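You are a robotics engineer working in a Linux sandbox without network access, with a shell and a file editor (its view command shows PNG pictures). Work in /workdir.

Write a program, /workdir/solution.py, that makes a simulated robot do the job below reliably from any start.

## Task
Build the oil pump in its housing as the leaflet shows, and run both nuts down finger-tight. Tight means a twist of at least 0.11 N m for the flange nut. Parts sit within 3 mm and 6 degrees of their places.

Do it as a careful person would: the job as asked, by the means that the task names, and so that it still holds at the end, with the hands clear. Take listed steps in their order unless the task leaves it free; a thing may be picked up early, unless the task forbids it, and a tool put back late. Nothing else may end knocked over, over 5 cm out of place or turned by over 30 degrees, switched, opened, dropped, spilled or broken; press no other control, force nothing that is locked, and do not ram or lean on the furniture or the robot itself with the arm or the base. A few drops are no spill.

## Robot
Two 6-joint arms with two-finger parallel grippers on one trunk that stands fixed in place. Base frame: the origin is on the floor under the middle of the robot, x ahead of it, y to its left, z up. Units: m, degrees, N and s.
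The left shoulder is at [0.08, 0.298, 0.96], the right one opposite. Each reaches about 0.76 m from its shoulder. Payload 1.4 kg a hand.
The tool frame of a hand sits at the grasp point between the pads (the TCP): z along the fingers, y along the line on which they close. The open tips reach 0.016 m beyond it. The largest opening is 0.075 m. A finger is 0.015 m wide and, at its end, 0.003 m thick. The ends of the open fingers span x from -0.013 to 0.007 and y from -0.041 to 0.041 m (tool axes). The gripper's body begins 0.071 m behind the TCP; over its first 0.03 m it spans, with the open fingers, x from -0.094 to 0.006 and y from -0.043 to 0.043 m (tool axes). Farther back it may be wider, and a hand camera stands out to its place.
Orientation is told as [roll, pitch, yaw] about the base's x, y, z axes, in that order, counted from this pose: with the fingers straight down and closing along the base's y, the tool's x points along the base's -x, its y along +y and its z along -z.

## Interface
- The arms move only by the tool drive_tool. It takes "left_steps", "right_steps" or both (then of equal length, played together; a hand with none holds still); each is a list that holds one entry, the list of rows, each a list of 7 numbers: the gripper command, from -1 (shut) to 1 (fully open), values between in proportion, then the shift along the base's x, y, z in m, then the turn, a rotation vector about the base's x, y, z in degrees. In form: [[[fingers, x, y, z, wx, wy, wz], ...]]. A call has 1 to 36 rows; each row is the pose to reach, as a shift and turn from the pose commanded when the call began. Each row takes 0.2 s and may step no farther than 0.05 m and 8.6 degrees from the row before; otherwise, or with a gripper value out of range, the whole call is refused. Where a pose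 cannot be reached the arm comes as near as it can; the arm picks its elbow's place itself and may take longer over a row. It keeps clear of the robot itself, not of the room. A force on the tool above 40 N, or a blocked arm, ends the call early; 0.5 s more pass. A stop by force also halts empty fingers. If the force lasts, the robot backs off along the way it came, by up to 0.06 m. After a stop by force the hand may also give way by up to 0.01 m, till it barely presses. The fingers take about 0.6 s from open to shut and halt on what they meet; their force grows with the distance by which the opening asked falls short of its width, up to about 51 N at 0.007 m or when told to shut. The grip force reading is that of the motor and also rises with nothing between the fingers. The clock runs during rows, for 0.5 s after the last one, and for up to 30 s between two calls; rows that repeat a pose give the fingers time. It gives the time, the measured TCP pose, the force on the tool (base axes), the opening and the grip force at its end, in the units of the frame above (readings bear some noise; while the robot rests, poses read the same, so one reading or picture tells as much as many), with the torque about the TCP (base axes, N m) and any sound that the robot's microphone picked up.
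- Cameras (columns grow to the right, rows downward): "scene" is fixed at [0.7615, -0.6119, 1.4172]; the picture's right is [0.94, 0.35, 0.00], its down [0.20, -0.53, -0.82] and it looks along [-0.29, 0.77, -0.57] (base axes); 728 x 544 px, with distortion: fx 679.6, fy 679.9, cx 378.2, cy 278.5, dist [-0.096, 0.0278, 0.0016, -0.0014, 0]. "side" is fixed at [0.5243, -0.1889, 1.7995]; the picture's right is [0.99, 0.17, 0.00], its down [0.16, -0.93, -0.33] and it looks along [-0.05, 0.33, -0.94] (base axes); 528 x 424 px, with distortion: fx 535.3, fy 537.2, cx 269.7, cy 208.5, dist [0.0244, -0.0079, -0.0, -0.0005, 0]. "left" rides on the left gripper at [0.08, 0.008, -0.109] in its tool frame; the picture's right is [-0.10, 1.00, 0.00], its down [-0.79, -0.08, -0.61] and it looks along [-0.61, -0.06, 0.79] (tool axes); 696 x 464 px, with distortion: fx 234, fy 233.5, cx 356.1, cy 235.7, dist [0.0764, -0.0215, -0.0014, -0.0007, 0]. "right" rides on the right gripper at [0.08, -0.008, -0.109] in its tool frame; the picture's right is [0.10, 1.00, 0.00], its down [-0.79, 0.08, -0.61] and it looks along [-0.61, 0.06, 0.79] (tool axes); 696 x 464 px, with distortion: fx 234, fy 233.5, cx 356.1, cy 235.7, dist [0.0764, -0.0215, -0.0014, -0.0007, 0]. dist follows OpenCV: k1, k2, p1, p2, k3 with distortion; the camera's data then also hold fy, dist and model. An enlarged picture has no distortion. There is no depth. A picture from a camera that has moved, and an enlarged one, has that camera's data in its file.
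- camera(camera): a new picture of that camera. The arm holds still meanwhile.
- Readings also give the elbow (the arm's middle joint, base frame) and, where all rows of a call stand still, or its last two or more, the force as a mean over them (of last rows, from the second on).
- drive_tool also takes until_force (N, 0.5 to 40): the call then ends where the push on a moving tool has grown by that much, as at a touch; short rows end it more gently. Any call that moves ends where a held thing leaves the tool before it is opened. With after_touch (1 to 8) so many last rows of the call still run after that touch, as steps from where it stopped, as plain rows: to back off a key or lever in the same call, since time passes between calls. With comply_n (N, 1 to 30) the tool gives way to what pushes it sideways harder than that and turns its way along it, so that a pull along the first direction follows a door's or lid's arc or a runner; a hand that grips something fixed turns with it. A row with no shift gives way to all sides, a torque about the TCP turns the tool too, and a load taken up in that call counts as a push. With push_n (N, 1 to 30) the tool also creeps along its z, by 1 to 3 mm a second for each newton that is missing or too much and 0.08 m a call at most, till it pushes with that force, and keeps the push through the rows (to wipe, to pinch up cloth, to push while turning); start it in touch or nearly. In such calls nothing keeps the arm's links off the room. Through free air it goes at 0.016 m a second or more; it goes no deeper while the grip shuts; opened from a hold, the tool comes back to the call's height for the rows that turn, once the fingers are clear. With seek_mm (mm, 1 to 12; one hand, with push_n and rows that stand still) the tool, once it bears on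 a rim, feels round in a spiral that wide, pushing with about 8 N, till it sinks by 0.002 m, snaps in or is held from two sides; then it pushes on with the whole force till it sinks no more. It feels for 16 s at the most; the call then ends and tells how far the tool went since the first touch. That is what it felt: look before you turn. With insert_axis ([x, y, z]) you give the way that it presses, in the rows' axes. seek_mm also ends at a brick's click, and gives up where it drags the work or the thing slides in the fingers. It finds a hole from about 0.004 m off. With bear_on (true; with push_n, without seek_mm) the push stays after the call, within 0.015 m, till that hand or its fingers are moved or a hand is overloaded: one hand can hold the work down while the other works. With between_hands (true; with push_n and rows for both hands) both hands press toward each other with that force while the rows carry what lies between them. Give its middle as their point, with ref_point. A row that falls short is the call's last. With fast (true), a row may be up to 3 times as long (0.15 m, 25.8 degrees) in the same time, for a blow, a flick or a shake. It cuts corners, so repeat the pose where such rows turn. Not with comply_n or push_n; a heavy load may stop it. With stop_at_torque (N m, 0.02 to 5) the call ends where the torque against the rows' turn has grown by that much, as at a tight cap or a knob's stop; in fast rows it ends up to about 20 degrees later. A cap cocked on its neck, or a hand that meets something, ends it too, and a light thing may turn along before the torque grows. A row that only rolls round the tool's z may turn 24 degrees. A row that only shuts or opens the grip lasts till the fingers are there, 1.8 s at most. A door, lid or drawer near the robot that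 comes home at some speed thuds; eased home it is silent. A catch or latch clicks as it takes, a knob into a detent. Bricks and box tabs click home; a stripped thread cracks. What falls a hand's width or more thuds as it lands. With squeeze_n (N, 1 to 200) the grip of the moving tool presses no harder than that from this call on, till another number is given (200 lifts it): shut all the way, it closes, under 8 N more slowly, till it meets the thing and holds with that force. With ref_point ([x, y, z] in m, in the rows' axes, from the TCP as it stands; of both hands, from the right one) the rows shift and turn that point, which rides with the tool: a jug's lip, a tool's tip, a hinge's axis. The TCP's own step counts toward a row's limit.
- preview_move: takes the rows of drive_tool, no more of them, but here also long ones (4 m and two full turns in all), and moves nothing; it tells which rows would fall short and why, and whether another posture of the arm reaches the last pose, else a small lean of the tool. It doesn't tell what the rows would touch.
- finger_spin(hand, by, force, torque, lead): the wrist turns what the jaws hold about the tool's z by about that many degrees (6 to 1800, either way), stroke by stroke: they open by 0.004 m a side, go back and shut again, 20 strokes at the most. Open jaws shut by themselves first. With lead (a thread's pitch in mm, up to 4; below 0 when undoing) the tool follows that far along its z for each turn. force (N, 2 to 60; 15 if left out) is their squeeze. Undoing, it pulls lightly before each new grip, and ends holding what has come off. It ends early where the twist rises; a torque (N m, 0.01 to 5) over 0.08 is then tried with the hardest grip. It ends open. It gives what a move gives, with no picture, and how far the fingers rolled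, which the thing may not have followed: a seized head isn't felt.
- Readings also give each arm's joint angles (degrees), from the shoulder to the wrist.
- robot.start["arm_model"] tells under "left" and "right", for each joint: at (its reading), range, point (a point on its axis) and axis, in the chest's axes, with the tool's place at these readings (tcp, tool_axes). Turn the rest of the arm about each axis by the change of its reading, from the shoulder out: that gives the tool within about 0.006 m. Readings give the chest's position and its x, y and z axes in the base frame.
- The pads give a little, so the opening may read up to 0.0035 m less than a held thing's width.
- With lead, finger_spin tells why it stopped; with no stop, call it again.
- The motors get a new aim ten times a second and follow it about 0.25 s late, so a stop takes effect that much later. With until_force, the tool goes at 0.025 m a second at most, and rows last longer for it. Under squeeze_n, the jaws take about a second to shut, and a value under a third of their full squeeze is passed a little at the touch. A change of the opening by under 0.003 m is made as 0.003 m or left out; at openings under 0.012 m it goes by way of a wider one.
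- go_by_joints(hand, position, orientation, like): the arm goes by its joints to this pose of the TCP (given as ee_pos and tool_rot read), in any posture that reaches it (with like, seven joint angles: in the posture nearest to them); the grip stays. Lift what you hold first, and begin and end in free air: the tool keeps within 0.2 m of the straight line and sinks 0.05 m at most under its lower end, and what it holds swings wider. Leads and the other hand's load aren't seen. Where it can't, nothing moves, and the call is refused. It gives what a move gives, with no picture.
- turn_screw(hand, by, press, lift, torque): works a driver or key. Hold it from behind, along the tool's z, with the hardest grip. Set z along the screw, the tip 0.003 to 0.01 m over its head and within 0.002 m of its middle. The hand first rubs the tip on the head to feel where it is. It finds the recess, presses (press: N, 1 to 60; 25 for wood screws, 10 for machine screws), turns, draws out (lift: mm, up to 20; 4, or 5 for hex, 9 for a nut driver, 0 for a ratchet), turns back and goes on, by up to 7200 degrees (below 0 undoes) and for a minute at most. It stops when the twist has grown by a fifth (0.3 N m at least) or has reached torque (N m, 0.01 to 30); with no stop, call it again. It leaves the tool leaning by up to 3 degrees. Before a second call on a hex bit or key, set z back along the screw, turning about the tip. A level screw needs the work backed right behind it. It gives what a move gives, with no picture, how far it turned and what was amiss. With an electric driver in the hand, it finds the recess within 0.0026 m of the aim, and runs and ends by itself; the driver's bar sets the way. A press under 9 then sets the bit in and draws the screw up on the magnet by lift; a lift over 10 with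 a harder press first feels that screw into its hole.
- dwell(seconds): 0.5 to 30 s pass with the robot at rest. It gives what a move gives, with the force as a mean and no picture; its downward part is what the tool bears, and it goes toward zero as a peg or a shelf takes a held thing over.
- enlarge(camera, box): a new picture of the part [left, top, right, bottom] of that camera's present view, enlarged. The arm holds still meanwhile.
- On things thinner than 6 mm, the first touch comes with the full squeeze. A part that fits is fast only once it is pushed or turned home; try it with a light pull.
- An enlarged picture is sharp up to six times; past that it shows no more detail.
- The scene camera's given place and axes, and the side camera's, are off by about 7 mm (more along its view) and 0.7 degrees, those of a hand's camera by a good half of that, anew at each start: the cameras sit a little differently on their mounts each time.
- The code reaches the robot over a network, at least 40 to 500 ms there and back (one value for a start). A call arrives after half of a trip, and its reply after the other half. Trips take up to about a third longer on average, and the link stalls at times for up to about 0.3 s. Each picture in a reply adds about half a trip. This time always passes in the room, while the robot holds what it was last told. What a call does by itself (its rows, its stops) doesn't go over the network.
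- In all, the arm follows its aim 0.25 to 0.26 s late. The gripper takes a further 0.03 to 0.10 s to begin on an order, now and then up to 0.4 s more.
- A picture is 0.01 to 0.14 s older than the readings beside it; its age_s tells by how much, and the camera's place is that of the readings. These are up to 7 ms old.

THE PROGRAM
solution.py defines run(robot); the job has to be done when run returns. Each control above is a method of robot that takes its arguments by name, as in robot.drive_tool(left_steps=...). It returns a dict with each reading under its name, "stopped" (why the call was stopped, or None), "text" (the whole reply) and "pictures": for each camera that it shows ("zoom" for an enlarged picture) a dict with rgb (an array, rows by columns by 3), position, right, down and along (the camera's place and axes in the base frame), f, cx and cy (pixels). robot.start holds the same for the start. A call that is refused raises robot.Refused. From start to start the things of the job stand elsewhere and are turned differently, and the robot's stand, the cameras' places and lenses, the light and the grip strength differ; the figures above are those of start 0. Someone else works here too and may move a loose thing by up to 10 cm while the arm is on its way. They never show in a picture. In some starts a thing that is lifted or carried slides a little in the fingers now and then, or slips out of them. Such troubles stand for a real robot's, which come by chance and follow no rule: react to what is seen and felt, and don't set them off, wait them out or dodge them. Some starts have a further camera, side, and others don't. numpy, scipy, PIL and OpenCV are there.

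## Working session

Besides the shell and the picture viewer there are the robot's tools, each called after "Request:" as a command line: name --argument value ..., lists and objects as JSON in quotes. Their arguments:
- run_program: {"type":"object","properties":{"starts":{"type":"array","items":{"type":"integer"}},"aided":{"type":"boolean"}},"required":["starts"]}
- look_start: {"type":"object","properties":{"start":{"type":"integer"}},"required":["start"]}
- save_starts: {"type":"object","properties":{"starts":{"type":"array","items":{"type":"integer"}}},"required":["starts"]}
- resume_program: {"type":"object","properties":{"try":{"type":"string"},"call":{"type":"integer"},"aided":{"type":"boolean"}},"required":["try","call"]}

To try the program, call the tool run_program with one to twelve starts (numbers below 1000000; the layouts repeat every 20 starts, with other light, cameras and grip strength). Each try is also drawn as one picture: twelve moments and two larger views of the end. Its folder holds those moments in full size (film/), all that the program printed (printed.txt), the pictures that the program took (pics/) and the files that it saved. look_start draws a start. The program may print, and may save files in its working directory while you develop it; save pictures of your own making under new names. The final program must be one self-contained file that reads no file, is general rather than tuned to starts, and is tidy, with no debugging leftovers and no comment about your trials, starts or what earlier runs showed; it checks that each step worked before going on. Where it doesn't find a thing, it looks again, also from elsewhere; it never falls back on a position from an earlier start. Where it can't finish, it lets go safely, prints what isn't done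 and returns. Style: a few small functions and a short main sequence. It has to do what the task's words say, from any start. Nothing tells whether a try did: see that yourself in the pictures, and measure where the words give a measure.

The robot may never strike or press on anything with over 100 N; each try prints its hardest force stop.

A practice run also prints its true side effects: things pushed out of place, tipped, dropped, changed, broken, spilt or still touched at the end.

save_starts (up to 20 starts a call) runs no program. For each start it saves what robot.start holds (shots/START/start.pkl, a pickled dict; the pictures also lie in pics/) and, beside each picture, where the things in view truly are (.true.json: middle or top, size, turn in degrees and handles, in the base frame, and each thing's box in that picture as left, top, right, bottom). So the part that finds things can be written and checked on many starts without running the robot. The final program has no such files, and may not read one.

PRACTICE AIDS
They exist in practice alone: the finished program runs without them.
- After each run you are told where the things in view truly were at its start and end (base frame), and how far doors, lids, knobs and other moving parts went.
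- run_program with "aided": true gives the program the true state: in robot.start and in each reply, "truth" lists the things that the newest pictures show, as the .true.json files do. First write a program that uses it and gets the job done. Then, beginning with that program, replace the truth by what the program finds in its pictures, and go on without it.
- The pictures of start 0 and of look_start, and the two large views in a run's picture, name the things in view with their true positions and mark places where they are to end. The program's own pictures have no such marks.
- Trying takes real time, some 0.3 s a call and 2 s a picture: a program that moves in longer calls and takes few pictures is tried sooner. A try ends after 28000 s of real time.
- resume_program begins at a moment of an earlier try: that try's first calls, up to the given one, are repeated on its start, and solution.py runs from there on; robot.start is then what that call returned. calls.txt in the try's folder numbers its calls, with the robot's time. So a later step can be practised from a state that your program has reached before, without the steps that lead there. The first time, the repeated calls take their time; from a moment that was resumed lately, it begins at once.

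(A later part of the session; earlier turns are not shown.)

View /workdir/view/a.png

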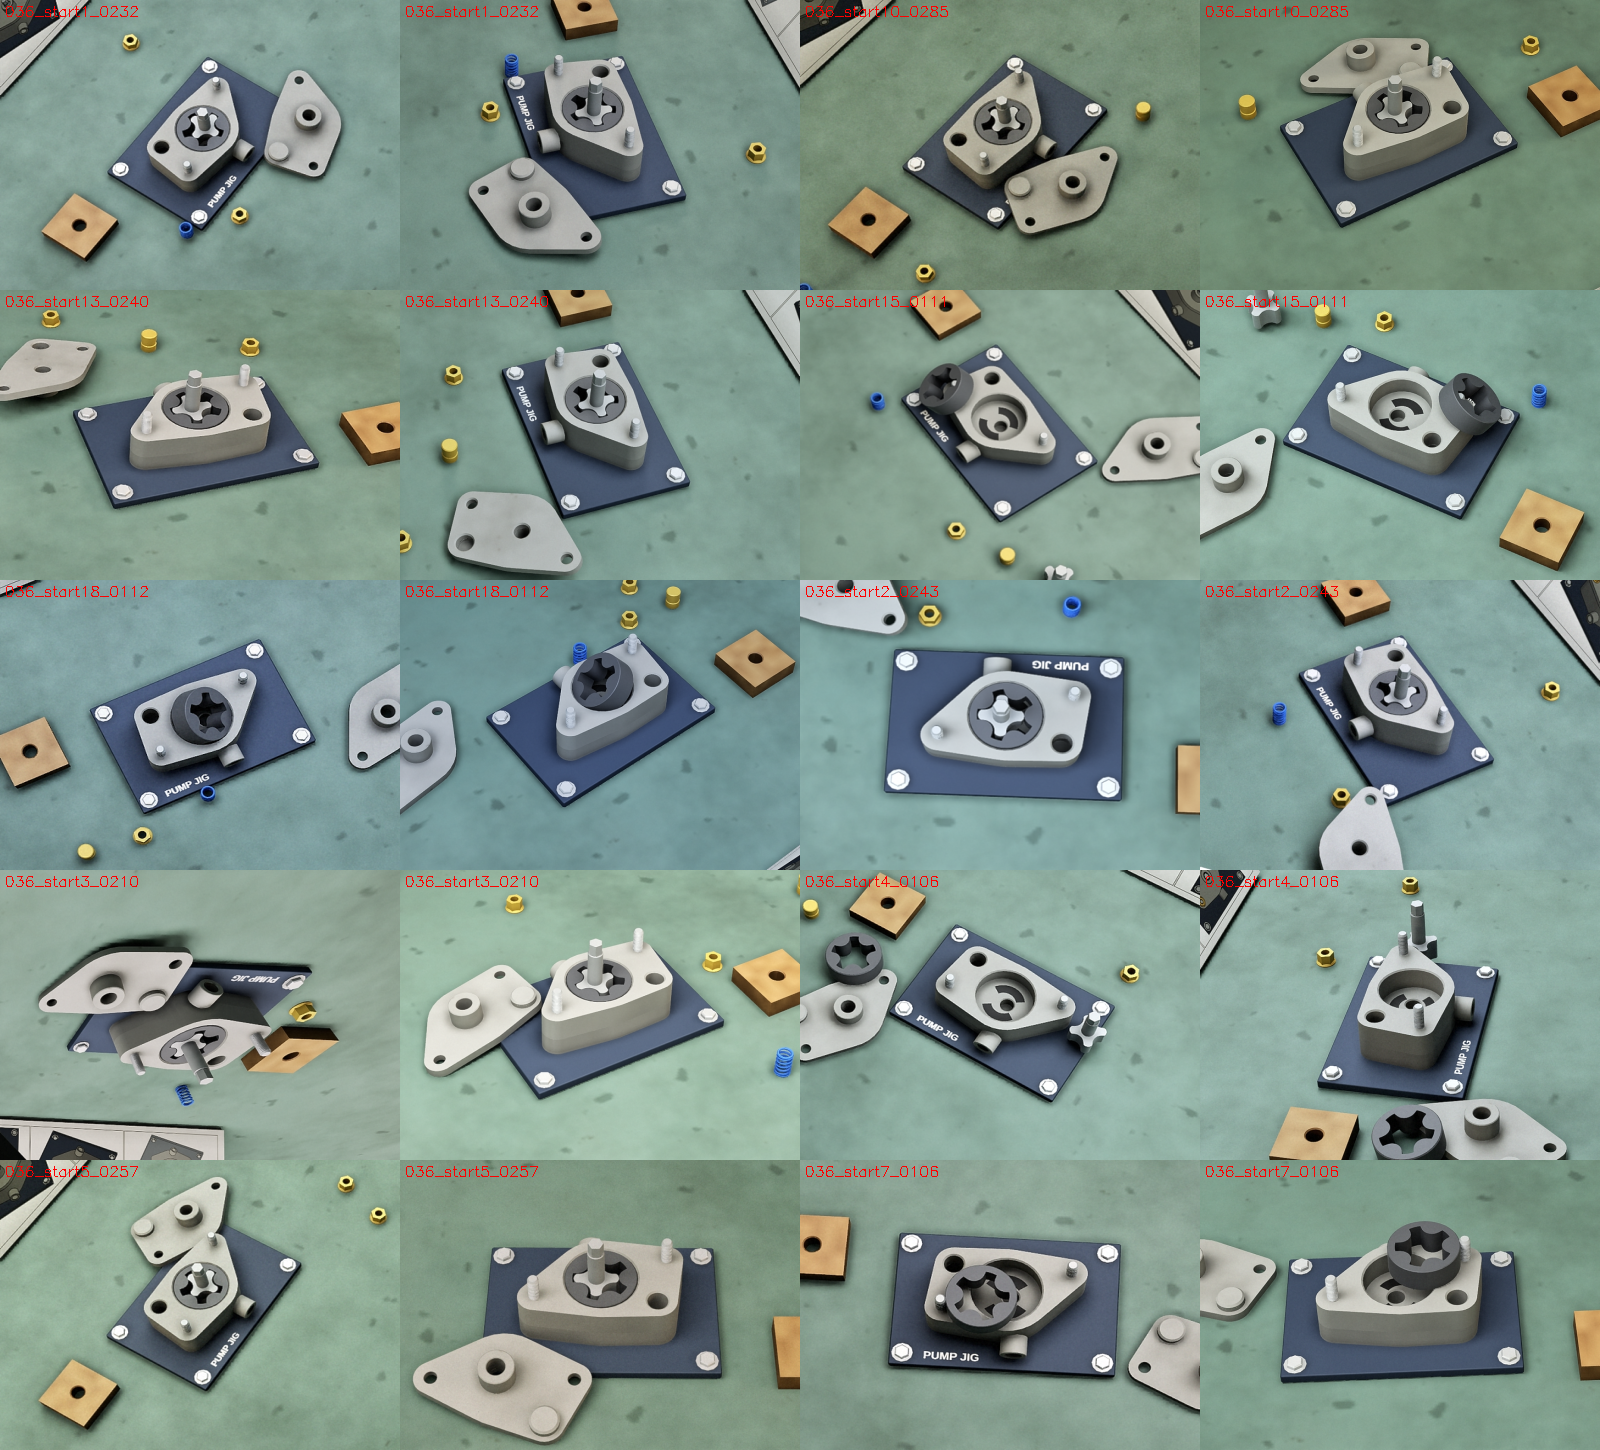

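```bash
cd /workdir; ls; ls dev src; cat dev/mode.json; wc -l src/*.py; cat src/g_survey.py
```

```text
dev
pics
runs
shots
solution.py
src
start0
view
dev:
__pycache__
aims.py
aims17.py
ba.py
ba2.py
ba3.py
ba4.py
ba5.py
bear.py
bear2.py
bear3.py
bear4.py
bear5.py
bearS.py
build.py
c1.py
cal
cal.py
cal2.py
cal3.py
catch.py
chk.py
collect.py
core.py
core15.py
core17.py
core18.py
core19.py
core20.py
core21.py
core22.py
core23.py
core24.py
core25.py
core26.py
core27.py
coreA.py
downstat.py
ed.py
exp.py
exp_nut.py
final28.py
final34.py
fr.py
fr2.py
harness.py
jig_ba.pkl
jig_ba2.pkl
k0.py
ke.py
ke2.py
kin.py
kin_obs.pkl
lg
lying.py
m0.py
mode.json
mode.off
mounts.py
nutstat
ortho.py
refits.py
reg.pkl
replay.py
rg.py
s1.py
sheet.py
smoke.py
src26
src32
src34
t1.py
t10.py
t11.py
t2.py
t3.py
t4.py
t5.py
t6.py
t7.py
t8.py
t9.py
util.py
v0.py
v1.py
v2.py

src:
a_geometry.py
b_parts.py
c_vision.py
d_arm.py
e_bench.py
f_motion.py
g_survey.py
h_plan.py
i_handle.py
j_nuts.py
k_main.py
{"steps":8,"skip":["plunger","spring"],"fumble":{"outer rotor":1,"inner rotor":1,"cover":1},"one":1,"skew":9,"quit":1}
  258 src/a_geometry.py
  118 src/b_parts.py
  186 src/c_vision.py
  341 src/d_arm.py
  110 src/e_bench.py
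   96 src/f_motion.py
  164 src/g_survey.py
  127 src/h_plan.py
  218 src/i_handle.py
  103 src/j_nuts.py
   44 src/k_main.py
 1765 total
# ---------------------------------------------------------------- finding things

GRID_STEP = 3 * MM


def grid(xs, ys):
    return np.stack(np.meshgrid(np.arange(*xs, GRID_STEP), np.arange(*ys, GRID_STEP), [0.0]), -1)[:, :, 0]


def votes(seen, colour):
    """From the colours seen by some views: near 1 where they agree on this one, near -1 where on the bare bench."""
    seen = np.array(seen)
    return ((seen == colour).sum(0) - (seen == 'bench').sum(0)) / ((seen != '').sum(0) + 0.5)


def spots_of(floor, score, size):
    """The points of a grid where blobs of about some size have their middles, the strongest first."""
    score = ndimage.gaussian_filter(score.clip(0), size / GRID_STEP)
    score += 0.1 * ndimage.gaussian_filter(score, 3 * size / GRID_STEP)
    peaks = (score == ndimage.maximum_filter(score, int(4 * size / GRID_STEP))) & (score > 0.07)
    note('spots', np.sort(score[peaks])[::-1][:8].round(2).tolist())  # DEV
    return floor[peaks][np.argsort(-score[peaks])]


def recognise(bench, views, body, guesses):
    """How well the views show a body near any of some poses, and where."""
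    things, blockers, reach = [(body, SAME)], bench.things(), min(0.8 * body.radius + 5 * MM, 0.06)
    ranked = sorted(guesses, key=lambda pose: -sum(view.slide([(body, pose)], blockers, reach)[0] for view in views))
    standing, lying = ([pose for pose in ranked if (pose[Z, Z] > 0.5) == upright][:3] for upright in (True, False))
    fits = max(([locate([view], things, pose, spread(20, 0.5, 1, 8), blockers, reach) for view in views]
                for pose in standing + lying), key=lambda fits: sum(fit.quality for fit in fits))
    note('recognise', round(body.radius * 1e3), [round(f.quality, 2) for f in fits], [(f.pose[:3, 3] * 1e3).round().tolist() for f in fits])  # DEV
    snap(f'recognise {round(body.radius * 1e3)}', views, [(body, best(fits).pose)], blockers)  # DEV
    pose = best(fits).pose
    weights = [fit.quality ** 8 * view.leverage(pose)[:2, :2] + 1e-9 * np.eye(2) for fit, view in zip(fits, views)]
    middle = np.linalg.solve(sum(weights), sum(weight @ fit.pose[:2, 3] for weight, fit in zip(weights, fits)))
    shown, whole = (sum(len(view.outline([(body, pose)], some)[0]) for view in views) for some in (blockers, ()))
    return np.mean([fit.quality for fit in fits]) * (shown > 0.5 * whole), shift(*middle - pose[:2, 3]) @ pose


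def jig_at(bench, viewer, view, spot):
    """The jig's pose, if it is at a spot and an enlarged picture tells clearly which way round it stands."""
    _, rough = recognise(bench, [view], JIG, shift(*spot) @ turn(Z, np.arange(0, 360, 9) * DEG))
    close = bench.look(viewer, moved(rough, JIG.skin * 1.3))
    close.arms = []  # what is hidden has to count against both ways alike
    ways = shift(*rough[:2, 3], BENCH_HEIGHT) @ turn(Z, heading(rough[:, X]) + np.array([0, np.pi]))
    scores = [locate([close], [(JIG, SAME)], way, spread(20, 20, 2, 4), (), 0.01).quality for way in ways]
    note('ways', scores)  # DEV
    return ways[np.argmax(scores)] if max(scores) > max(0.72, min(scores) + 0.08) else None


def find_jig(bench):
    """Finds the housing by its navy plate, with the arms drawn aside if they hide it."""
    floor = grid((0.2, 0.9), (-0.6, 0.6)) + (0, 0, BENCH_HEIGHT)
    for back, viewers in (None, bench.cameras), (0.09, bench.cameras), (0, bench.arms):
        for arm in () if back is None else bench.arms:
            parked = shift(-back, 0.7 * back * arm.sign, -0.5 * back) @ home_pose(arm)
            arm.follow(joint_path(arm, arm.angles, arm.model.angles_for(parked)))
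        for viewer in viewers:
            view = bench.look(viewer)
            for spot in spots_of(floor, votes([view.colours(floor, ())], 'navy'), 0.045)[:3]:
                bench.jig = jig_at(bench, viewer, view, spot)
                if bench.jig is not None:
                    return True
    raise Trouble('the pump housing is not to be seen')


def register_cameras(bench):
    for camera in bench.cameras:
        if not camera.known:
            bench.take_bearing(camera, bench.look(camera, moved(bench.jig, JIG.skin * 1.3)))


def forget_moved(bench, views):
    """Forgets the places of loose things where the views show the bare bench; True if there are any."""
    places = {part: moved(part.pose, 0.7 * part.body.skin + 0.3 * part.body.middle)
              for part in bench.loose if part.pose is not None}
    for part, core in places.items():
        note('vote', part.name, votes([view.colours(core, bench.things(part)) for view in views], part.colour).mean())  # DEV
        if votes([view.colours(core, bench.things(part)) for view in views], part.colour).mean() < -0.05:
            part.pose = None
    return any(part.pose is None for part in places)


def name_spot(bench, views, spot, parts, enough):
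    """Looks closely at a spot with the two cameras that see it best; the part that is there gets its pose."""
    middle, size = spot + (0, 0, 8 * MM), 1.5 * max(part.body.radius for part in parts) + 0.01
    patch = middle + box(*[np.linspace(-6, 6, 4) * MM] * 3)
    rim = spot + layers(ring(size), 0)
    merit = [np.mean(view.colours(patch, bench.things()) == parts[0].colour) * view.pixels_per_metre(shift(*spot))
             * np.isin(view.colours(rim, ()), ('bench', 'navy')).mean() for view in views]
    close = [bench.look(bench.viewers[i], middle + box((-size, size), (-size, size), (0, size)))
             for i in np.argsort(merit)[-2:] if merit[i] > 0]
    if close:
        kinds = {p.body: p for p in sorted(parts, key=lambda p: -norm(seat_pose(bench, p)[:3, 3] - spot))}
        quality, pose, part = max(((*recognise(bench, close, body, part.rests(spot)), part)
                                   for body, part in kinds.items()), key=lambda found: found[0])
        if quality > enough * (0.82 if part.body is SPRING else 1):  # a spring's outline has gaps
            part.pose = pose


def unexplained_spots(bench, views, colour, size):
    """Where the views show blobs of a colour on this workplace that no known thing accounts for."""
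    places = grid((-0.48, 0.45), (-0.36, LEAFLET))
    floor = moved(bench.jig, places)
    floor[..., Z] += np.max([body.heights(moved(inv(at), floor))
                             for body, at in bench.things() if body in (JIG, HOLDER)], axis=0)
    probes = floor + (0, 0, 10 * MM)
    rays = [probes - view.pose[:3, 3] for view in views]
    seen = np.array([view.colours(probes - 9 * MM * ray / ray[..., Z:], bench.things())
                     for view, ray in zip(views, rays)])
    bare = (seen == 'bench').any(0)
    on_bench = np.any([np.minimum(bare.cumsum(i), bare.sum(i, keepdims=True) - bare.cumsum(i)) > 9 for i in (0, 1)], 0)
    ours = (places[..., X] < NEIGHBOUR[X]) | (places[..., Y] < NEIGHBOUR[Y])
    stands_out = (colour != 'grey') | (floor[..., Z] < BENCH_HEIGHT + 20 * MM)
    return spots_of(floor, votes(seen, colour) * on_bench * ours * stands_out, size)


def find_missing(bench, views, enough):
    """Examines the spots that have the colour of a missing thing."""
    for colour in 'wood', 'grey', 'blue', 'yellow':
        kin = [part for part in bench.loose if part.colour == colour and part.pose is None]
        for spot in unexplained_spots(bench, views, colour, 0.25 * min(p.body.radius for p in kin))[:10] if kin else ():
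            missing = [part for part in kin if part.pose is None]
            if missing and not any(part.covers(spot) for part in kin if part not in missing):
                name_spot(bench, views, spot, missing, enough)


def find_dropped(bench, views, part):
    """Looks for a part on and about the pump, where it may lean and where steel does not stand out."""
    top, blockers = raised(bench.jig, DECK * MM)[:3, 3], bench.things()
    spots = unexplained_spots(bench, views, part.colour, 0.25 * part.body.radius)
    spots = [top, *spots[norm(spots - top, axis=1) < 0.13][:2]]
    close = [bench.look(viewer, moved(bench.jig, JIG.skin * 1.5)) for viewer in bench.viewers]
    close = [view for viewer, view in zip(bench.viewers, close) if bench.take_bearing(viewer, view)]
    dump(globals(), bench, close, part, spots)  # DEV


def survey(bench, wanted):
    """Checks that the loose things are where they were, and looks for those that are not, also from nearer by.

    For a part that keeps getting lost, the search begins from another place.
    """
    for ahead, enough in zip(np.roll((0, 0.42, 0.6), -(wanted.losses // 2)), (0.7, 0.65, 0.55)):
        for arm in bench.arms:
            if ahead:
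                face(bench, arm, np.array([ahead, 0.2 * arm.sign, BENCH_HEIGHT]), -20, 30, 0.36)
            else:
                go_home(bench, arm)
        register_cameras(bench)
        views = bench.look_around(*bench.arms)
        forget_moved(bench, views)
        find_missing(bench, views, enough)
        if wanted.pose is None and wanted.tried:
            find_dropped(bench, views, wanted)
        snap('survey', views, bench.things())  # DEV
        audit(bench)  # DEV
        if all(part.pose is not None for part in bench.loose):
            break
    go_home(bench, *bench.arms)
    if wanted.pose is None:
        raise wanted.lost('is not to be seen')
```

```bash
cd /workdir; cat src/a_*.py src/b_*.py
```

```text
"""Builds the oil pump: outer rotor, inner rotor, plunger, spring, cover, then both nuts.

Everything is measured against the pump's jig by fitting edge models to pictures. The same
sightings calibrate the soft arms, which are then nudged through their friction to each place.
Lengths are in metres and angles in radians; only the shape tables are in millimetres.
"""
import itertools
from dataclasses import dataclass

import cv2
import numpy as np
from scipy import ndimage
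from scipy.spatial import ConvexHull, cKDTree
from scipy.spatial.transform import Rotation

MM, DEG = 0.001, np.pi / 180
X, Y, Z = 0, 1, 2
SAME = np.eye(4)
inv, norm = np.linalg.inv, np.linalg.norm


class Trouble(Exception):
    """A step did not work out."""


# ---------------------------------------------------------------- geometry

def shift(x=0.0, y=0.0, z=0.0):
    pose = np.eye(4)
    pose[:3, 3] = x, y, z
    return pose


def turn(axis, angle):
    """Rotation about a coordinate axis as a pose; an array of angles gives an array of poses."""
    pose = np.tile(SAME, np.shape(angle) + (1, 1))
    i, j = (axis + 1) % 3, (axis + 2) % 3
    pose[..., i, i] = pose[..., j, j] = np.cos(angle)
    pose[..., j, i], pose[..., i, j] = np.sin(angle), -np.sin(angle)
    return pose


def raised(pose, height):
    return shift(z=height) @ pose


def twist(step):
    """The pose for a shift and a rotation vector."""
    pose = shift(*step[:3])
    pose[:3, :3] = Rotation.from_rotvec(step[3:]).as_matrix()
    return pose


def untwist(pose):
    return np.r_[pose[:3, 3], Rotation.from_matrix(pose[:3, :3]).as_rotvec()]


def gap(start, end):
    """Shift and rotation vector from one pose to another, in base axes."""
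    return np.r_[end[:3, 3] - start[:3, 3], untwist(end @ inv(start))[3:]]


def adjoint(pose):
    """Carries small twists from the pose's own frame into its parent's."""
    axes = pose[:3, :3]
    return np.block([[axes, np.cross(pose[:3, 3], axes.T).T], [np.zeros((3, 3)), axes]])


def spread(across, up, tilt, yaw):
    """Covariance of a pose, from standard deviations in millimetres and degrees."""
    return np.diag(np.square([across * MM, across * MM, up * MM, tilt * DEG, tilt * DEG, yaw * DEG]))


def moved(pose, points):
    return points @ np.swapaxes(pose[..., :3, :3], -1, -2) + pose[..., None, :3, 3]


def box(xs, ys, zs):
    return np.array(list(itertools.product(xs, ys, zs)), float)


def unit(vectors):
    return vectors / (norm(vectors, axis=-1, keepdims=True) + 1e-12)


def wrapped(angle, period=2 * np.pi):
    return (angle + period / 2) % period - period / 2


def heading(vector):
    return np.arctan2(vector[1], vector[0])


# ---------------------------------------------------------------- shapes (millimetres)

def ring(radius, x=0.0, y=0.0, corners=60, phase=0.0):
    angles = np.arange(corners) * 2 * np.pi / corners + phase * DEG
    return np.c_[x + radius * np.cos(angles), y + radius * np.sin(angles)]


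def rectangle(half_x, half_y):
    return np.array([[1.0, -1], [1, 1], [-1, 1], [-1, -1]]) * [half_x, half_y]


def belt(*circles):
    """The outline of a belt laid anticlockwise round circles given as (radius, x, y)."""
    circles = np.array(circles, float)
    steps = np.roll(circles, -1, 0) - circles
    leave = heading(steps.T[1:]) - np.arccos(-steps[:, 0] / norm(steps[:, 1:], axis=1))
    arcs = [a + np.linspace(0, (b - a) % (2 * np.pi), 14) for a, b in zip(np.roll(leave, 1), leave)]
    return np.vstack([c[1:] + c[0] * np.c_[np.cos(arc), np.sin(arc)] for c, arc in zip(circles, arcs)])


def carved(centres, radius, limit):
    """What is left of a disc of radius `limit` when circles are cut out of its rim."""
    rays = ring(1, corners=240)
    along = rays @ centres.T
    chord = along ** 2 - (centres ** 2).sum(1) + radius ** 2
    hits = np.where((chord > 0) & (along > 0), along - np.sqrt(abs(chord)), limit)
    return rays * np.minimum(hits.min(1), limit)[:, None]


def walk(outline, count):
    """Evenly spaced points on an outline, with their tangents."""
    steps = np.roll(outline, -1, 0) - outline
    marks = np.r_[0, np.cumsum(norm(steps, axis=1))]
    at = (np.arange(count) + 0.5) * marks[-1] / count
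    i = np.searchsorted(marks, at) - 1
    return outline[i] + unit(steps)[i] * (at - marks[i])[:, None], unit(steps)[i]


def layers(outline, *heights):
    return np.vstack([np.c_[outline, np.full(len(outline), z)] for z in heights])


def perimeter(outline):
    return norm(np.roll(outline, -1, 0) - outline, axis=1).sum()


class Body:
    """A solid of upright prisms (outline, bottom, top, flags, samples round the outline).

    Flags: t, b and s if its top rim, bottom rim and sides show as edges; h for a hole;
    m for a mere marking. Of a rounded body only the silhouette shows.
    """
    CELL = 0.5

    def __init__(self, *prisms, rounded=False):
        self.prisms, self.rounded = prisms, rounded
        rims, skin = [], []
        for outline, bottom, top, flags, count in prisms:
            points, tangents = walk(outline, count)
            for flag, z, facing in ('t', top, 1), ('b', bottom, -1):
                if flag in flags:
                    facing *= not set('hm') & set(flags)
                    rims.append(np.c_[layers(points, z) * MM, layers(tangents, 0), np.full(count, facing)])
            if 'm' not in flags:
                heights = np.linspace(bottom, top, int((top - bottom) / 4) + 2)
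                skin.append(layers(walk(outline, int(perimeter(outline) / 3))[0], *heights))
        self.rims, self.skin = np.vstack(rims), np.vstack(skin) * MM
        self.low, self.high = self.skin.min(0) / MM - 2, self.skin.max(0) / MM + 2
        self.middle = self.skin.mean(0)
        self.radius = norm(self.skin - self.middle, axis=1).max()
        self.solid = np.zeros(((self.high - self.low) / self.CELL).astype(int)[::-1] + 2, bool)
        for outline, bottom, top, flags, _ in prisms:
            mask = np.zeros(self.solid.shape[1:], np.uint8)
            cv2.fillPoly(mask, [np.round((outline - self.low[:2]) / self.CELL * 16).astype(np.int32)], 1, shift=4)
            a, b = (round((z - self.low[Z]) / self.CELL) for z in (bottom, top))
            if 'h' in flags:
                self.solid[a:b + 1] &= mask == 0
            elif 'm' not in flags:
                self.solid[a:b] |= cv2.erode(mask, np.ones((3, 3))) > 0

    def edges(self, eye):
        """Points and tangents on the rims that face the eye and on the sides' silhouettes."""
        points, tangents, facing = self.rims[:, :3], self.rims[:, 3:6], self.rims[:, 6]
        sight = eye - points
        end, side = sight[:, Z] * facing > 0, np.cross(sight, tangents)[:, Z] > 0
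        shown = (facing == 0) | (end ^ side if self.rounded else end | side)
        points, tangents = [points[shown]], [tangents[shown]]
        for outline, bottom, top, flags, count in self.prisms:
            if 's' in flags:
                steps, sight = np.roll(outline, -1, 0) - outline, eye[:2] / MM - outline
                front = sight[:, X] * steps[:, Y] > sight[:, Y] * steps[:, X]
                count = max(2, int((top - bottom) * count / perimeter(outline)))
                heights = bottom + (top - bottom) * (np.arange(count) + 0.5) / count
                points.append(layers(outline[front != np.roll(front, 1)], *heights) * MM)
                tangents.append(np.tile([0, 0, 1.0], (len(points[-1]), 1)))
        return np.vstack(points), np.vstack(tangents)

    def hides(self, points, eye):
        points, eye = points / MM, eye / MM
        rays = unit(eye - points) + 1e-9
        a, b = (self.low - points) / rays, (self.high - points) / rays
        enter = np.maximum(np.minimum(a, b).max(1), 1.0)
        leave = np.minimum(np.maximum(a, b).min(1), norm(eye - points, axis=1))
        hit = leave > enter
        along = enter[hit, None] + (leave - enter)[hit, None] * np.linspace(0, 1, 50) ** 1.3
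        cell = ((points[hit, None] + along[..., None] * rays[hit, None] - self.low) / self.CELL + 0.5).astype(int)
        hit[hit] = self.solid[cell[..., Z], cell[..., Y], cell[..., X]].any(1)
        return hit

    def heights(self, points):
        """How high the solid stands under each point; 0 beside it."""
        levels = np.arange(1, len(self.solid) + 1, dtype=np.float32) * self.CELL + self.low[Z]
        cells = (points[..., :2] / MM - self.low[:2]) / self.CELL
        return ndimage.map_coordinates((self.solid.T * levels).max(-1), np.moveaxis(cells, -1, 0), order=0) * MM


class Block:
    """A convex solid, given by its corners."""

    def __init__(self, corners):
        self.faces = ConvexHull(np.array(corners) * MM).equations

    def hides(self, points, eye):
        outside = points @ self.faces[:, :3].T + self.faces[:, 3]
        rate = (eye - points) @ self.faces[:, :3].T + 1e-12
        crossing = -outside / rate
        return np.where(rate < 0, crossing, 0).max(1) < np.where(rate > 0, crossing, 1).min(1)


class Wire:
    """Bare straight edges, given as (from, to, samples)."""

    def __init__(self, *lines):
        self.points = np.vstack([np.linspace(a, b, 2 * n + 1)[1::2] for a, b, n in lines]) * MM
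        self.tangents = np.vstack([np.tile(unit(np.subtract(b, a)), (n, 1)) for a, b, n in lines])

    def edges(self, eye):
        return self.points, self.tangents

    def hides(self, points, eye):
        return np.zeros(len(points), bool)


class Screen:
    """A body that only blocks the view."""

    def __init__(self, body):
        self.hides = body.hides

    def edges(self, eye):
        return np.zeros((2, 0, 3))


def placed(pose, things):
    """Things are lists of (shape, pose); this moves them all."""
    return [(shape, pose @ at) for shape, at in things]


def in_sight(points, eye, blockers):
    shown = np.ones(points.shape[:-1], bool)
    for shape, pose in blockers:
        shown[shown] = ~shape.hides(moved(inv(pose), points[shown]), moved(inv(pose), eye[None])[0])
    return shown


# ---------------------------------------------------------------- the pump

BENCH_HEIGHT = 0.74
LEAFLET, NEIGHBOUR = 0.195, (0.34, -0.105)  # where the leaflet and the next workplace begin, in the jig's frame
PLATE, DECK, FLOOR, STUD_TOP = 8.0, 44.5, 24.5, 65.5
STUDS, BORE, SHAFT = ((47, 17), (-47, -17)), (-40, 20), (3.5, 0)
CASING = belt((35, 0, 0), (12, *STUDS[0]), (35, 0, 0), (14, *BORE), (12, *STUDS[1]))
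ROLLING = ring(21, corners=720) + ring(3.5, corners=720)[np.arange(720) * 5 % 720]

JIG = Body(
    (rectangle(84.75, 57.45), 0, PLATE, 't', 110), (CASING, PLATE, DECK, 'ts', 130),
    (rectangle(10, 10) + (8, -39), 14, 34, '', 4),
    (ring(26.25), FLOOR, DECK - 1.28, 'htb', 50), (ring(27.35), DECK - 1, DECK, 'ht', 60),
    (ring(7.2, *BORE), 10, DECK - 1.28, 'ht', 20), (ring(8.28, *BORE), DECK - 1, DECK, 'ht', 24),
    (ring(6.15, *SHAFT), 15, FLOOR - 0.6, 'ht', 16), (ring(6.7, *SHAFT), FLOOR - 1, FLOOR, 'ht', 16),
    *[(ring(3.9, *at), DECK, STUD_TOP - 1, 's', 14) for at in STUDS],
    *[(ring(3.0, *at), 0, STUD_TOP, 'mt', 12) for at in STUDS],
    *[(ring(7.92, *at), PLATE, 9.5, 't', 16) for at in rectangle(75, 48)],
    *[(ring(5.8, *at, 6, 30), PLATE, 14, '', 12) for at in rectangle(75, 48)])
HOLDER = Body((rectangle(26, 26), 0, 16, 'tbs', 80), (ring(6.5), 5, 16, 'ht', 20))
OUTER_ROTOR = Body(
    (ring(26), 0.8, 19.3, 'tbs', 70), (ring(25.5), 19.3, 19.8, 't', 70),
    (carved(ring(21.15, corners=5, phase=36), 8.2, 20.4), 0, 19.8, 'htb', 110))
INNER_ROTOR = Body(
    (carved(ROLLING, 8.4, 20), 7.8, 27.6, 'tbs', 80), (ring(6), 27.6, 57.4, 'ts', 24),
    (ring(5.45, corners=6), 57.4, 67.8, 'ts', 24), (ring(6), 1.6, 7.8, 'bs', 24))
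PLUNGER = Body(
    (ring(6.95), 0.8, 7.5, 'tbs', 40), (ring(6.95), 12.5, 19.25, 'tbs', 40), (ring(6.2), 0, 20.1, 't', 80))
SPRING = Body((ring(6.25), 0.55, 21.45, 'tbs', 48), rounded=True)
COVER = Body(
    (CASING, 0, 7.05, 'tbs', 130), (ring(10.5, *BORE), 7.05, 11.6, 'tbs', 24),
    (ring(12.95, *SHAFT), 7.05, 23.5, 'tbs', 36), (ring(12.45, *SHAFT), 7.05, 24, 't', 36),
    (ring(6.6, *SHAFT), 0, 24, 'ht', 24), *[(ring(4.67, *at), 0, 7.05, 'ht', 18) for at in STUDS])
NUT = Body(
    (ring(8.6), 0, 0.87, 'tb', 40), (ring(7.53, corners=6, phase=30), 2.5, 11, 'ts', 48),
    (ring(3.8), 0, 11, 'ht', 24))


@dataclass(eq=False)
class Part:
    """A loose thing. Sizes are in millimetres; heights are those of its underside above the bench."""
    name: str
    body: Body
    colour: str
    period: int  # degrees after which it looks the same again; 0 if round
    seat: tuple = (0, 0, 0)  # where it belongs on the jig
    gates: tuple = ()  # heights at which it enters something
    release: float = 0  # height to which it is led
    width: float = 0  # between the pads
    tips: float = 0  # of the fingertips above its underside
    axis: tuple = (0, 0)  # of what the pads take hold of
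    pose: np.ndarray = None
    seated: bool = False
    tried: tuple = ()  # tool poses of earlier goes at it
    losses: int = 0

    @property
    def things(self):
        return [(self.body, SAME)]

    @property
    def keyed(self):
        """Whether it matters how the part is turned in its seat."""
        return self.period > 60

    @property
    def tall(self):
        return self.body.high[Z] > 2 * self.body.high[X]

    @property
    def lies(self):
        return self.pose[Z, Z] < 0.5

    @property
    def equivalents(self):
        """Its pose and, as the round parts are alike at both ends, that of a lying one end for end."""
        flip = shift(z=2 * self.body.middle[Z]) @ turn(X, np.pi)
        return [self.pose, self.pose @ flip] if self.lies and not self.period else [self.pose]

    def lost(self, why):
        """Forgets where the part is, so that it is looked for afresh, and gives the trouble to raise."""
        self.pose, self.losses = None, self.losses + 1
        return Trouble(f'the {self.name} {why}')

    def around(self, margin):
        """The corners of a box round the part."""
        return moved(self.pose, box(*np.c_[self.body.low * MM - margin, self.body.high * MM + margin]))

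    def covers(self, spot):
        return norm((moved(self.pose, self.body.skin) - spot)[:, :2], axis=1).min() < 0.22 * self.body.radius + 5 * MM

    def rests(self, spot):
        """The poses in which it may stand or lie at a spot."""
        poses = list(turn(Z, np.arange(0, self.period or 1, 12) * DEG))
        if self.tall:
            lying = turn(Y, 90 * DEG) @ turn(Z, 45 * DEG)
            lying = raised(lying, -moved(lying, self.body.skin)[:, Z].min())
            poses += list(turn(Z, np.arange(0, 360 if self.period else 180, 12) * DEG) @ lying)
        return [shift(*spot - [*pose[:2, :3] @ self.body.middle, 0]) @ pose for pose in poses]

    def leanings(self, middle):
        """The poses in which it may lean on something, with its middle at a point."""
        tilts = [tilt for tilt in box(*[range(-96, 97, 16)] * 2, [0]) if norm(tilt) < (100 if self.tall else 52)]
        return [twist(np.r_[middle, tilt * DEG]) @ turn(Z, yaw * DEG) @ shift(*-self.body.middle)
                for tilt in tilts for yaw in range(0, self.period or 1, 18)]


def pump_parts():
    """The parts in the leaflet's order; a nut's seat is the start of its thread."""
    return [Part('outer rotor', OUTER_ROTOR, 'grey', 72, (0, 0, FLOOR), (DECK,), 37.5, 52, 9),
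            Part('inner rotor', INNER_ROTOR, 'grey', 90, (*SHAFT, 16.7), (36.5,), 18.5, 12, 38),
            Part('plunger', PLUNGER, 'yellow', 0, (*BORE, 10), (DECK,), 37.5, 13.9, 9.5),
            Part('spring', SPRING, 'blue', 0, (*BORE, 30), (DECK,), 36.5, 13, 10.5),
            Part('cover', COVER, 'grey', 360, (0, 0, DECK), (84.5, STUD_TOP), 46, 25.9, 12.5, SHAFT),
            Part('first nut', NUT, 'yellow', 60, (*STUDS[0], 58.7), (STUD_TOP,), 56, 13, 3.2),
            Part('second nut', NUT, 'yellow', 60, (*STUDS[1], 58.7), (STUD_TOP,), 56, 13, 3.2)]
```

```bash
cd /workdir; cat src/c_*.py
```

```text
# ---------------------------------------------------------------- pictures

# Log ratios of red and of blue to green, counted from those of the bench.
COLOURS = dict(bench=(0, 0), navy=(0.04, 0.29), blue=(-0.22, 0.48),
               grey=(0.15, 0.09), wood=(0.37, -0.25), yellow=(0.22, -0.4))
DARK = -0.35  # steel that mirrors the bench has its tint, but is at least this much darker


class View:
    """A picture with its lens, the best known pose of its camera and the arms that were in the way."""

    def __init__(self, picture):
        self.rgb = picture['rgb']
        self.size = np.array(self.rgb.shape[1::-1])
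        self.focal = np.array([picture['f'], picture.get('fy', picture['f'])])
        self.centre = np.array([picture['cx'], picture['cy']])
        self.dist = picture.get('dist')
        u, _, v = np.linalg.svd(np.array([picture['right'], picture['down'], picture['along']]).T)
        self.pose = shift(*picture['position'])
        self.pose[:3, :3] = u @ v
        self.arms, self.cache = [], {}

    def lens(self, points):
        """Pixels of points given in the camera's frame."""
        depth = np.maximum(points[..., Z], MM)
        x, y = points[..., X] / depth, points[..., Y] / depth
        if self.dist is not None:
            k1, k2, p1, p2, _ = self.dist
            r2 = np.minimum(x * x + y * y, 3.3)
            gain = 1 + k1 * r2 + k2 * r2 * r2 + 2 * (p1 * np.clip(y, -2, 2) + p2 * np.clip(x, -2, 2))
            x, y = x * gain + p2 * r2, y * gain + p1 * r2
        return np.stack([x, y], -1) * self.focal + self.centre

    def project(self, points):
        return self.lens(moved(inv(self.pose), points))

    def frames(self, pixels):
        return ((pixels > 3) & (pixels < self.size - 4)).all(-1)

    def tints(self, points, blockers=()):
        """Red to green, blue to green and green at some points, as logarithms, and which points are in sight."""
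        pixels = self.project(points)
        column, row = np.clip(pixels + 0.5, 0, self.size - 1).astype(int).T
        r, g, b = np.log(cv2.GaussianBlur(self.rgb, (0, 0), 0.7)[row, column] + 8.0).T
        shown = self.frames(pixels) & in_sight(points, self.pose[:3, 3], [*self.arms, *blockers])
        return np.stack([r - g, b - g, g], -1), shown

    def colours(self, points, blockers):
        """The colour's name at each point that is in sight; the greenest part of the bench sets the white balance."""
        ground, shown = self.tints(box(np.arange(0.25, 0.7, 0.01), np.arange(-0.4, 0.5, 0.01), [BENCH_HEIGHT]))
        greenest = np.argsort(ground[:, :2].sum(1) + 9 * ~shown)[:shown.sum() // 2 + 1]
        tints, shown = self.tints(points, blockers)
        tints -= np.median(ground[greenest], axis=0)
        names = np.array(list(COLOURS))[norm(tints[..., None, :2] - list(COLOURS.values()), axis=-1).argmin(-1)]
        names[(names == 'bench') & (tints[..., 2] < DARK)] = 'grey'
        return np.where(shown, names, '')

    def pixels_per_metre(self, pose):
        return self.focal[0] / max((inv(self.pose) @ pose)[Z, 3], 0.03)

    def leverage(self, pose):
        """The weight of shifts at a pose: the squared angle by which they show."""
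        ray = pose[:3, 3] - self.pose[:3, 3]
        return (np.eye(3) - np.outer(unit(ray), unit(ray))) / (ray @ ray)

    def outline(self, things, blockers):
        """The visible edge points of things, with their pixels and their normals in the picture."""
        points, ahead = [], []
        for shape, pose in things:
            at, tangents = shape.edges((inv(pose) @ self.pose)[:3, 3])
            points.append(moved(pose, at))
            ahead.append(moved(pose, at + tangents * 0.1 * MM))
        points, ahead = np.vstack(points), np.vstack(ahead)
        shown = self.frames(self.project(points))
        shown &= in_sight(points, self.pose[:3, 3], [*self.arms, *things, *blockers])
        pixels = self.project(points[shown])
        return points[shown], pixels, unit(self.project(ahead[shown]) - pixels)[:, ::-1] * [1, -1]

    def edges_across(self, pixels, normals, reach):
        """Offsets and weights of the picture's edges along each normal."""
        blur = 0.8 if reach < 8 else 1.3
        if blur not in self.cache:
            self.cache[blur] = cv2.GaussianBlur(self.rgb.astype(np.float32), (0, 0), blur)
        steps, profile = np.arange(-reach - 2, reach + 3), 0
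        for aside in -1.5, 0, 1.5:
            at = (pixels + aside * normals[:, ::-1] * [1, -1])[:, None] + steps[:, None] * normals[:, None]
            profile += cv2.remap(self.cache[blur], at.astype(np.float32), None, cv2.INTER_LINEAR,
                                 borderMode=cv2.BORDER_REPLICATE) / 3
        slope = norm(profile[:, 2:] - profile[:, :-2], axis=-1)
        a, b, c = slope[:, :-2], slope[:, 1:-1], slope[:, 2:]
        peak = (b > a) & (b >= c) & (b > 5)
        offsets = steps[2:-2] + np.where(peak, 0.5 * (a - c) / np.minimum(a - 2 * b + c, -1e-6), 0)
        return offsets, peak * b * b / (b * b + 15 ** 2)

    def edge_maps(self, scale):
        """Edge strength in eight directions, in a picture shrunk by `scale`."""
        if scale not in self.cache:
            small = cv2.resize(self.rgb, None, fx=1 / scale, fy=1 / scale, interpolation=cv2.INTER_AREA)
            small = cv2.GaussianBlur(small.astype(np.float32), (0, 0), 0.8)
            dx, dy = cv2.Sobel(small, -1, 1, 0) / 8, cv2.Sobel(small, -1, 0, 1) / 8
            xx, yy, xy = (dx * dx).sum(-1), (dy * dy).sum(-1), (dx * dy).sum(-1)
            self.cache[scale] = np.array([
                cv2.GaussianBlur(((xx - yy) * c + 2 * xy * s) / (xx + yy + 60), (0, 0), 0.8)
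                for c, s in ring(1, corners=8)], np.float32)
        return self.cache[scale]

    def slide(self, things, blockers, reach):
        """Slides the outline over the picture: (score, shift square to the view) of its best place."""
        _, pixels, normals = self.outline(things, blockers)
        if len(pixels) < 12:
            return 0.0, np.zeros(3)
        density = self.pixels_per_metre(things[0][1])
        scale = int(np.clip(np.ptp(pixels, axis=0).max() / 50, 1, 6))
        half = int(min(reach * density, 300) / scale) + 1
        maps = np.pad(self.edge_maps(scale), ((0, 0), (half, half + 2), (half, half + 2)))
        cells = np.round((pixels + 0.5) / scale - 0.5).astype(int)
        ways = np.round(heading(normals.T) * 8 / np.pi).astype(int) % 8
        score = sum(maps[w, y:y + 2 * half + 1, x:x + 2 * half + 1] for (x, y), w in zip(cells, ways))
        peak = np.array(np.unravel_index(score.argmax(), score.shape)[::-1]) - half
        return score.max() / (len(pixels) + 10), self.pose[:3, :2] @ peak * scale / density


@dataclass
class Fit:
    pose: np.ndarray
    cov: np.ndarray
    shares: list

    @property
    def quality(self):
        """The share of the model's visible edges that the pictures confirm."""
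        return float(np.mean(self.shares)) if self.shares else 0.0


def best(fits):
    return max(fits, key=lambda fit: fit.quality)


def fit_edges(views, things, pose, cov, blockers=(), reaches=(14, 8, 5, 3, 3), prior=None):
    """Refines the pose of things until their edges lie on those in the views.

    `cov` tells how far it may be from the prior pose, in base axes about its own origin.
    """
    prior, stiffness = pose if prior is None else prior, inv(cov)
    for reach in reaches:
        found = []
        for view in views:
            points, pixels, normals = view.outline(placed(pose, things), blockers)
            if len(points) >= 12:
                found.append((view, moved(inv(pose), points), pixels, normals,
                              *view.edges_across(pixels, normals, reach)))
        for width in reach * np.array([0.6, 0.4, 0.25]):
            seen, pull, shares = np.eye(6), stiffness @ gap(pose, prior), []
            for view, points, pixels, normals, offsets, weights in found:
                points = moved(pose, points)
                now = view.project(points)
                rate = ((view.project(points + 1e-5 * np.eye(3)[:, None]) - now) * normals).sum(-1).T / 1e-5
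                rate = np.c_[rate, np.cross(points - pose[:3, 3], rate)]
                miss = offsets - ((now - pixels) * normals).sum(1)[:, None]
                weight = weights / (1 + (miss / width) ** 2) ** 2
                likeliest = np.arange(len(points)), weight.argmax(1)
                miss, weight = miss[likeliest], weight[likeliest]
                seen += (rate.T * weight) @ rate / (2 * width) ** 2
                pull += rate.T @ (weight * miss) / (2 * width) ** 2
                close = np.clip(0.2 * MM * view.pixels_per_metre(pose), 1.0, 2.0)
                shares.append(np.mean(((abs(offsets - ((now - pixels) * normals).sum(1)[:, None]) < close)
                                       & (weights > 0)).any(1)))
            step = np.linalg.solve(seen + stiffness, pull)
            pose = shift(*pose[:3, 3]) @ twist(step) @ shift(*-pose[:3, 3]) @ pose
    return Fit(pose, inv(seen), shares)


def locate(views, things, pose, cov, blockers, reach):
    """Like fit_edges, for things whose outline may show as far as `reach` from where it is expected."""
    stiffness, pull = inv(cov[:3, :3]) * (0.04 * DEG) ** 2, np.zeros(3)
    for view in views:
        score, offset = view.slide(placed(pose, things), blockers, reach)
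        stiffness += score * view.leverage(pose)
        pull += score * view.leverage(pose) @ offset
    slid, near, far = shift(*np.linalg.solve(stiffness, pull)) @ pose, (6, 4, 3), (20, 12, 7, 4, 3)
    fits = [fit_edges(views, things, start, cov, blockers, reaches, pose)
            for start, reaches in ((pose, near), (pose, far), (slid, far))]
    surprise = [gap(pose, fit.pose) @ inv(cov) @ gap(pose, fit.pose) for fit in fits]
    return fits[np.argmax([fit.quality for fit in fits] - 0.015 * np.minimum(surprise, 10))]
```

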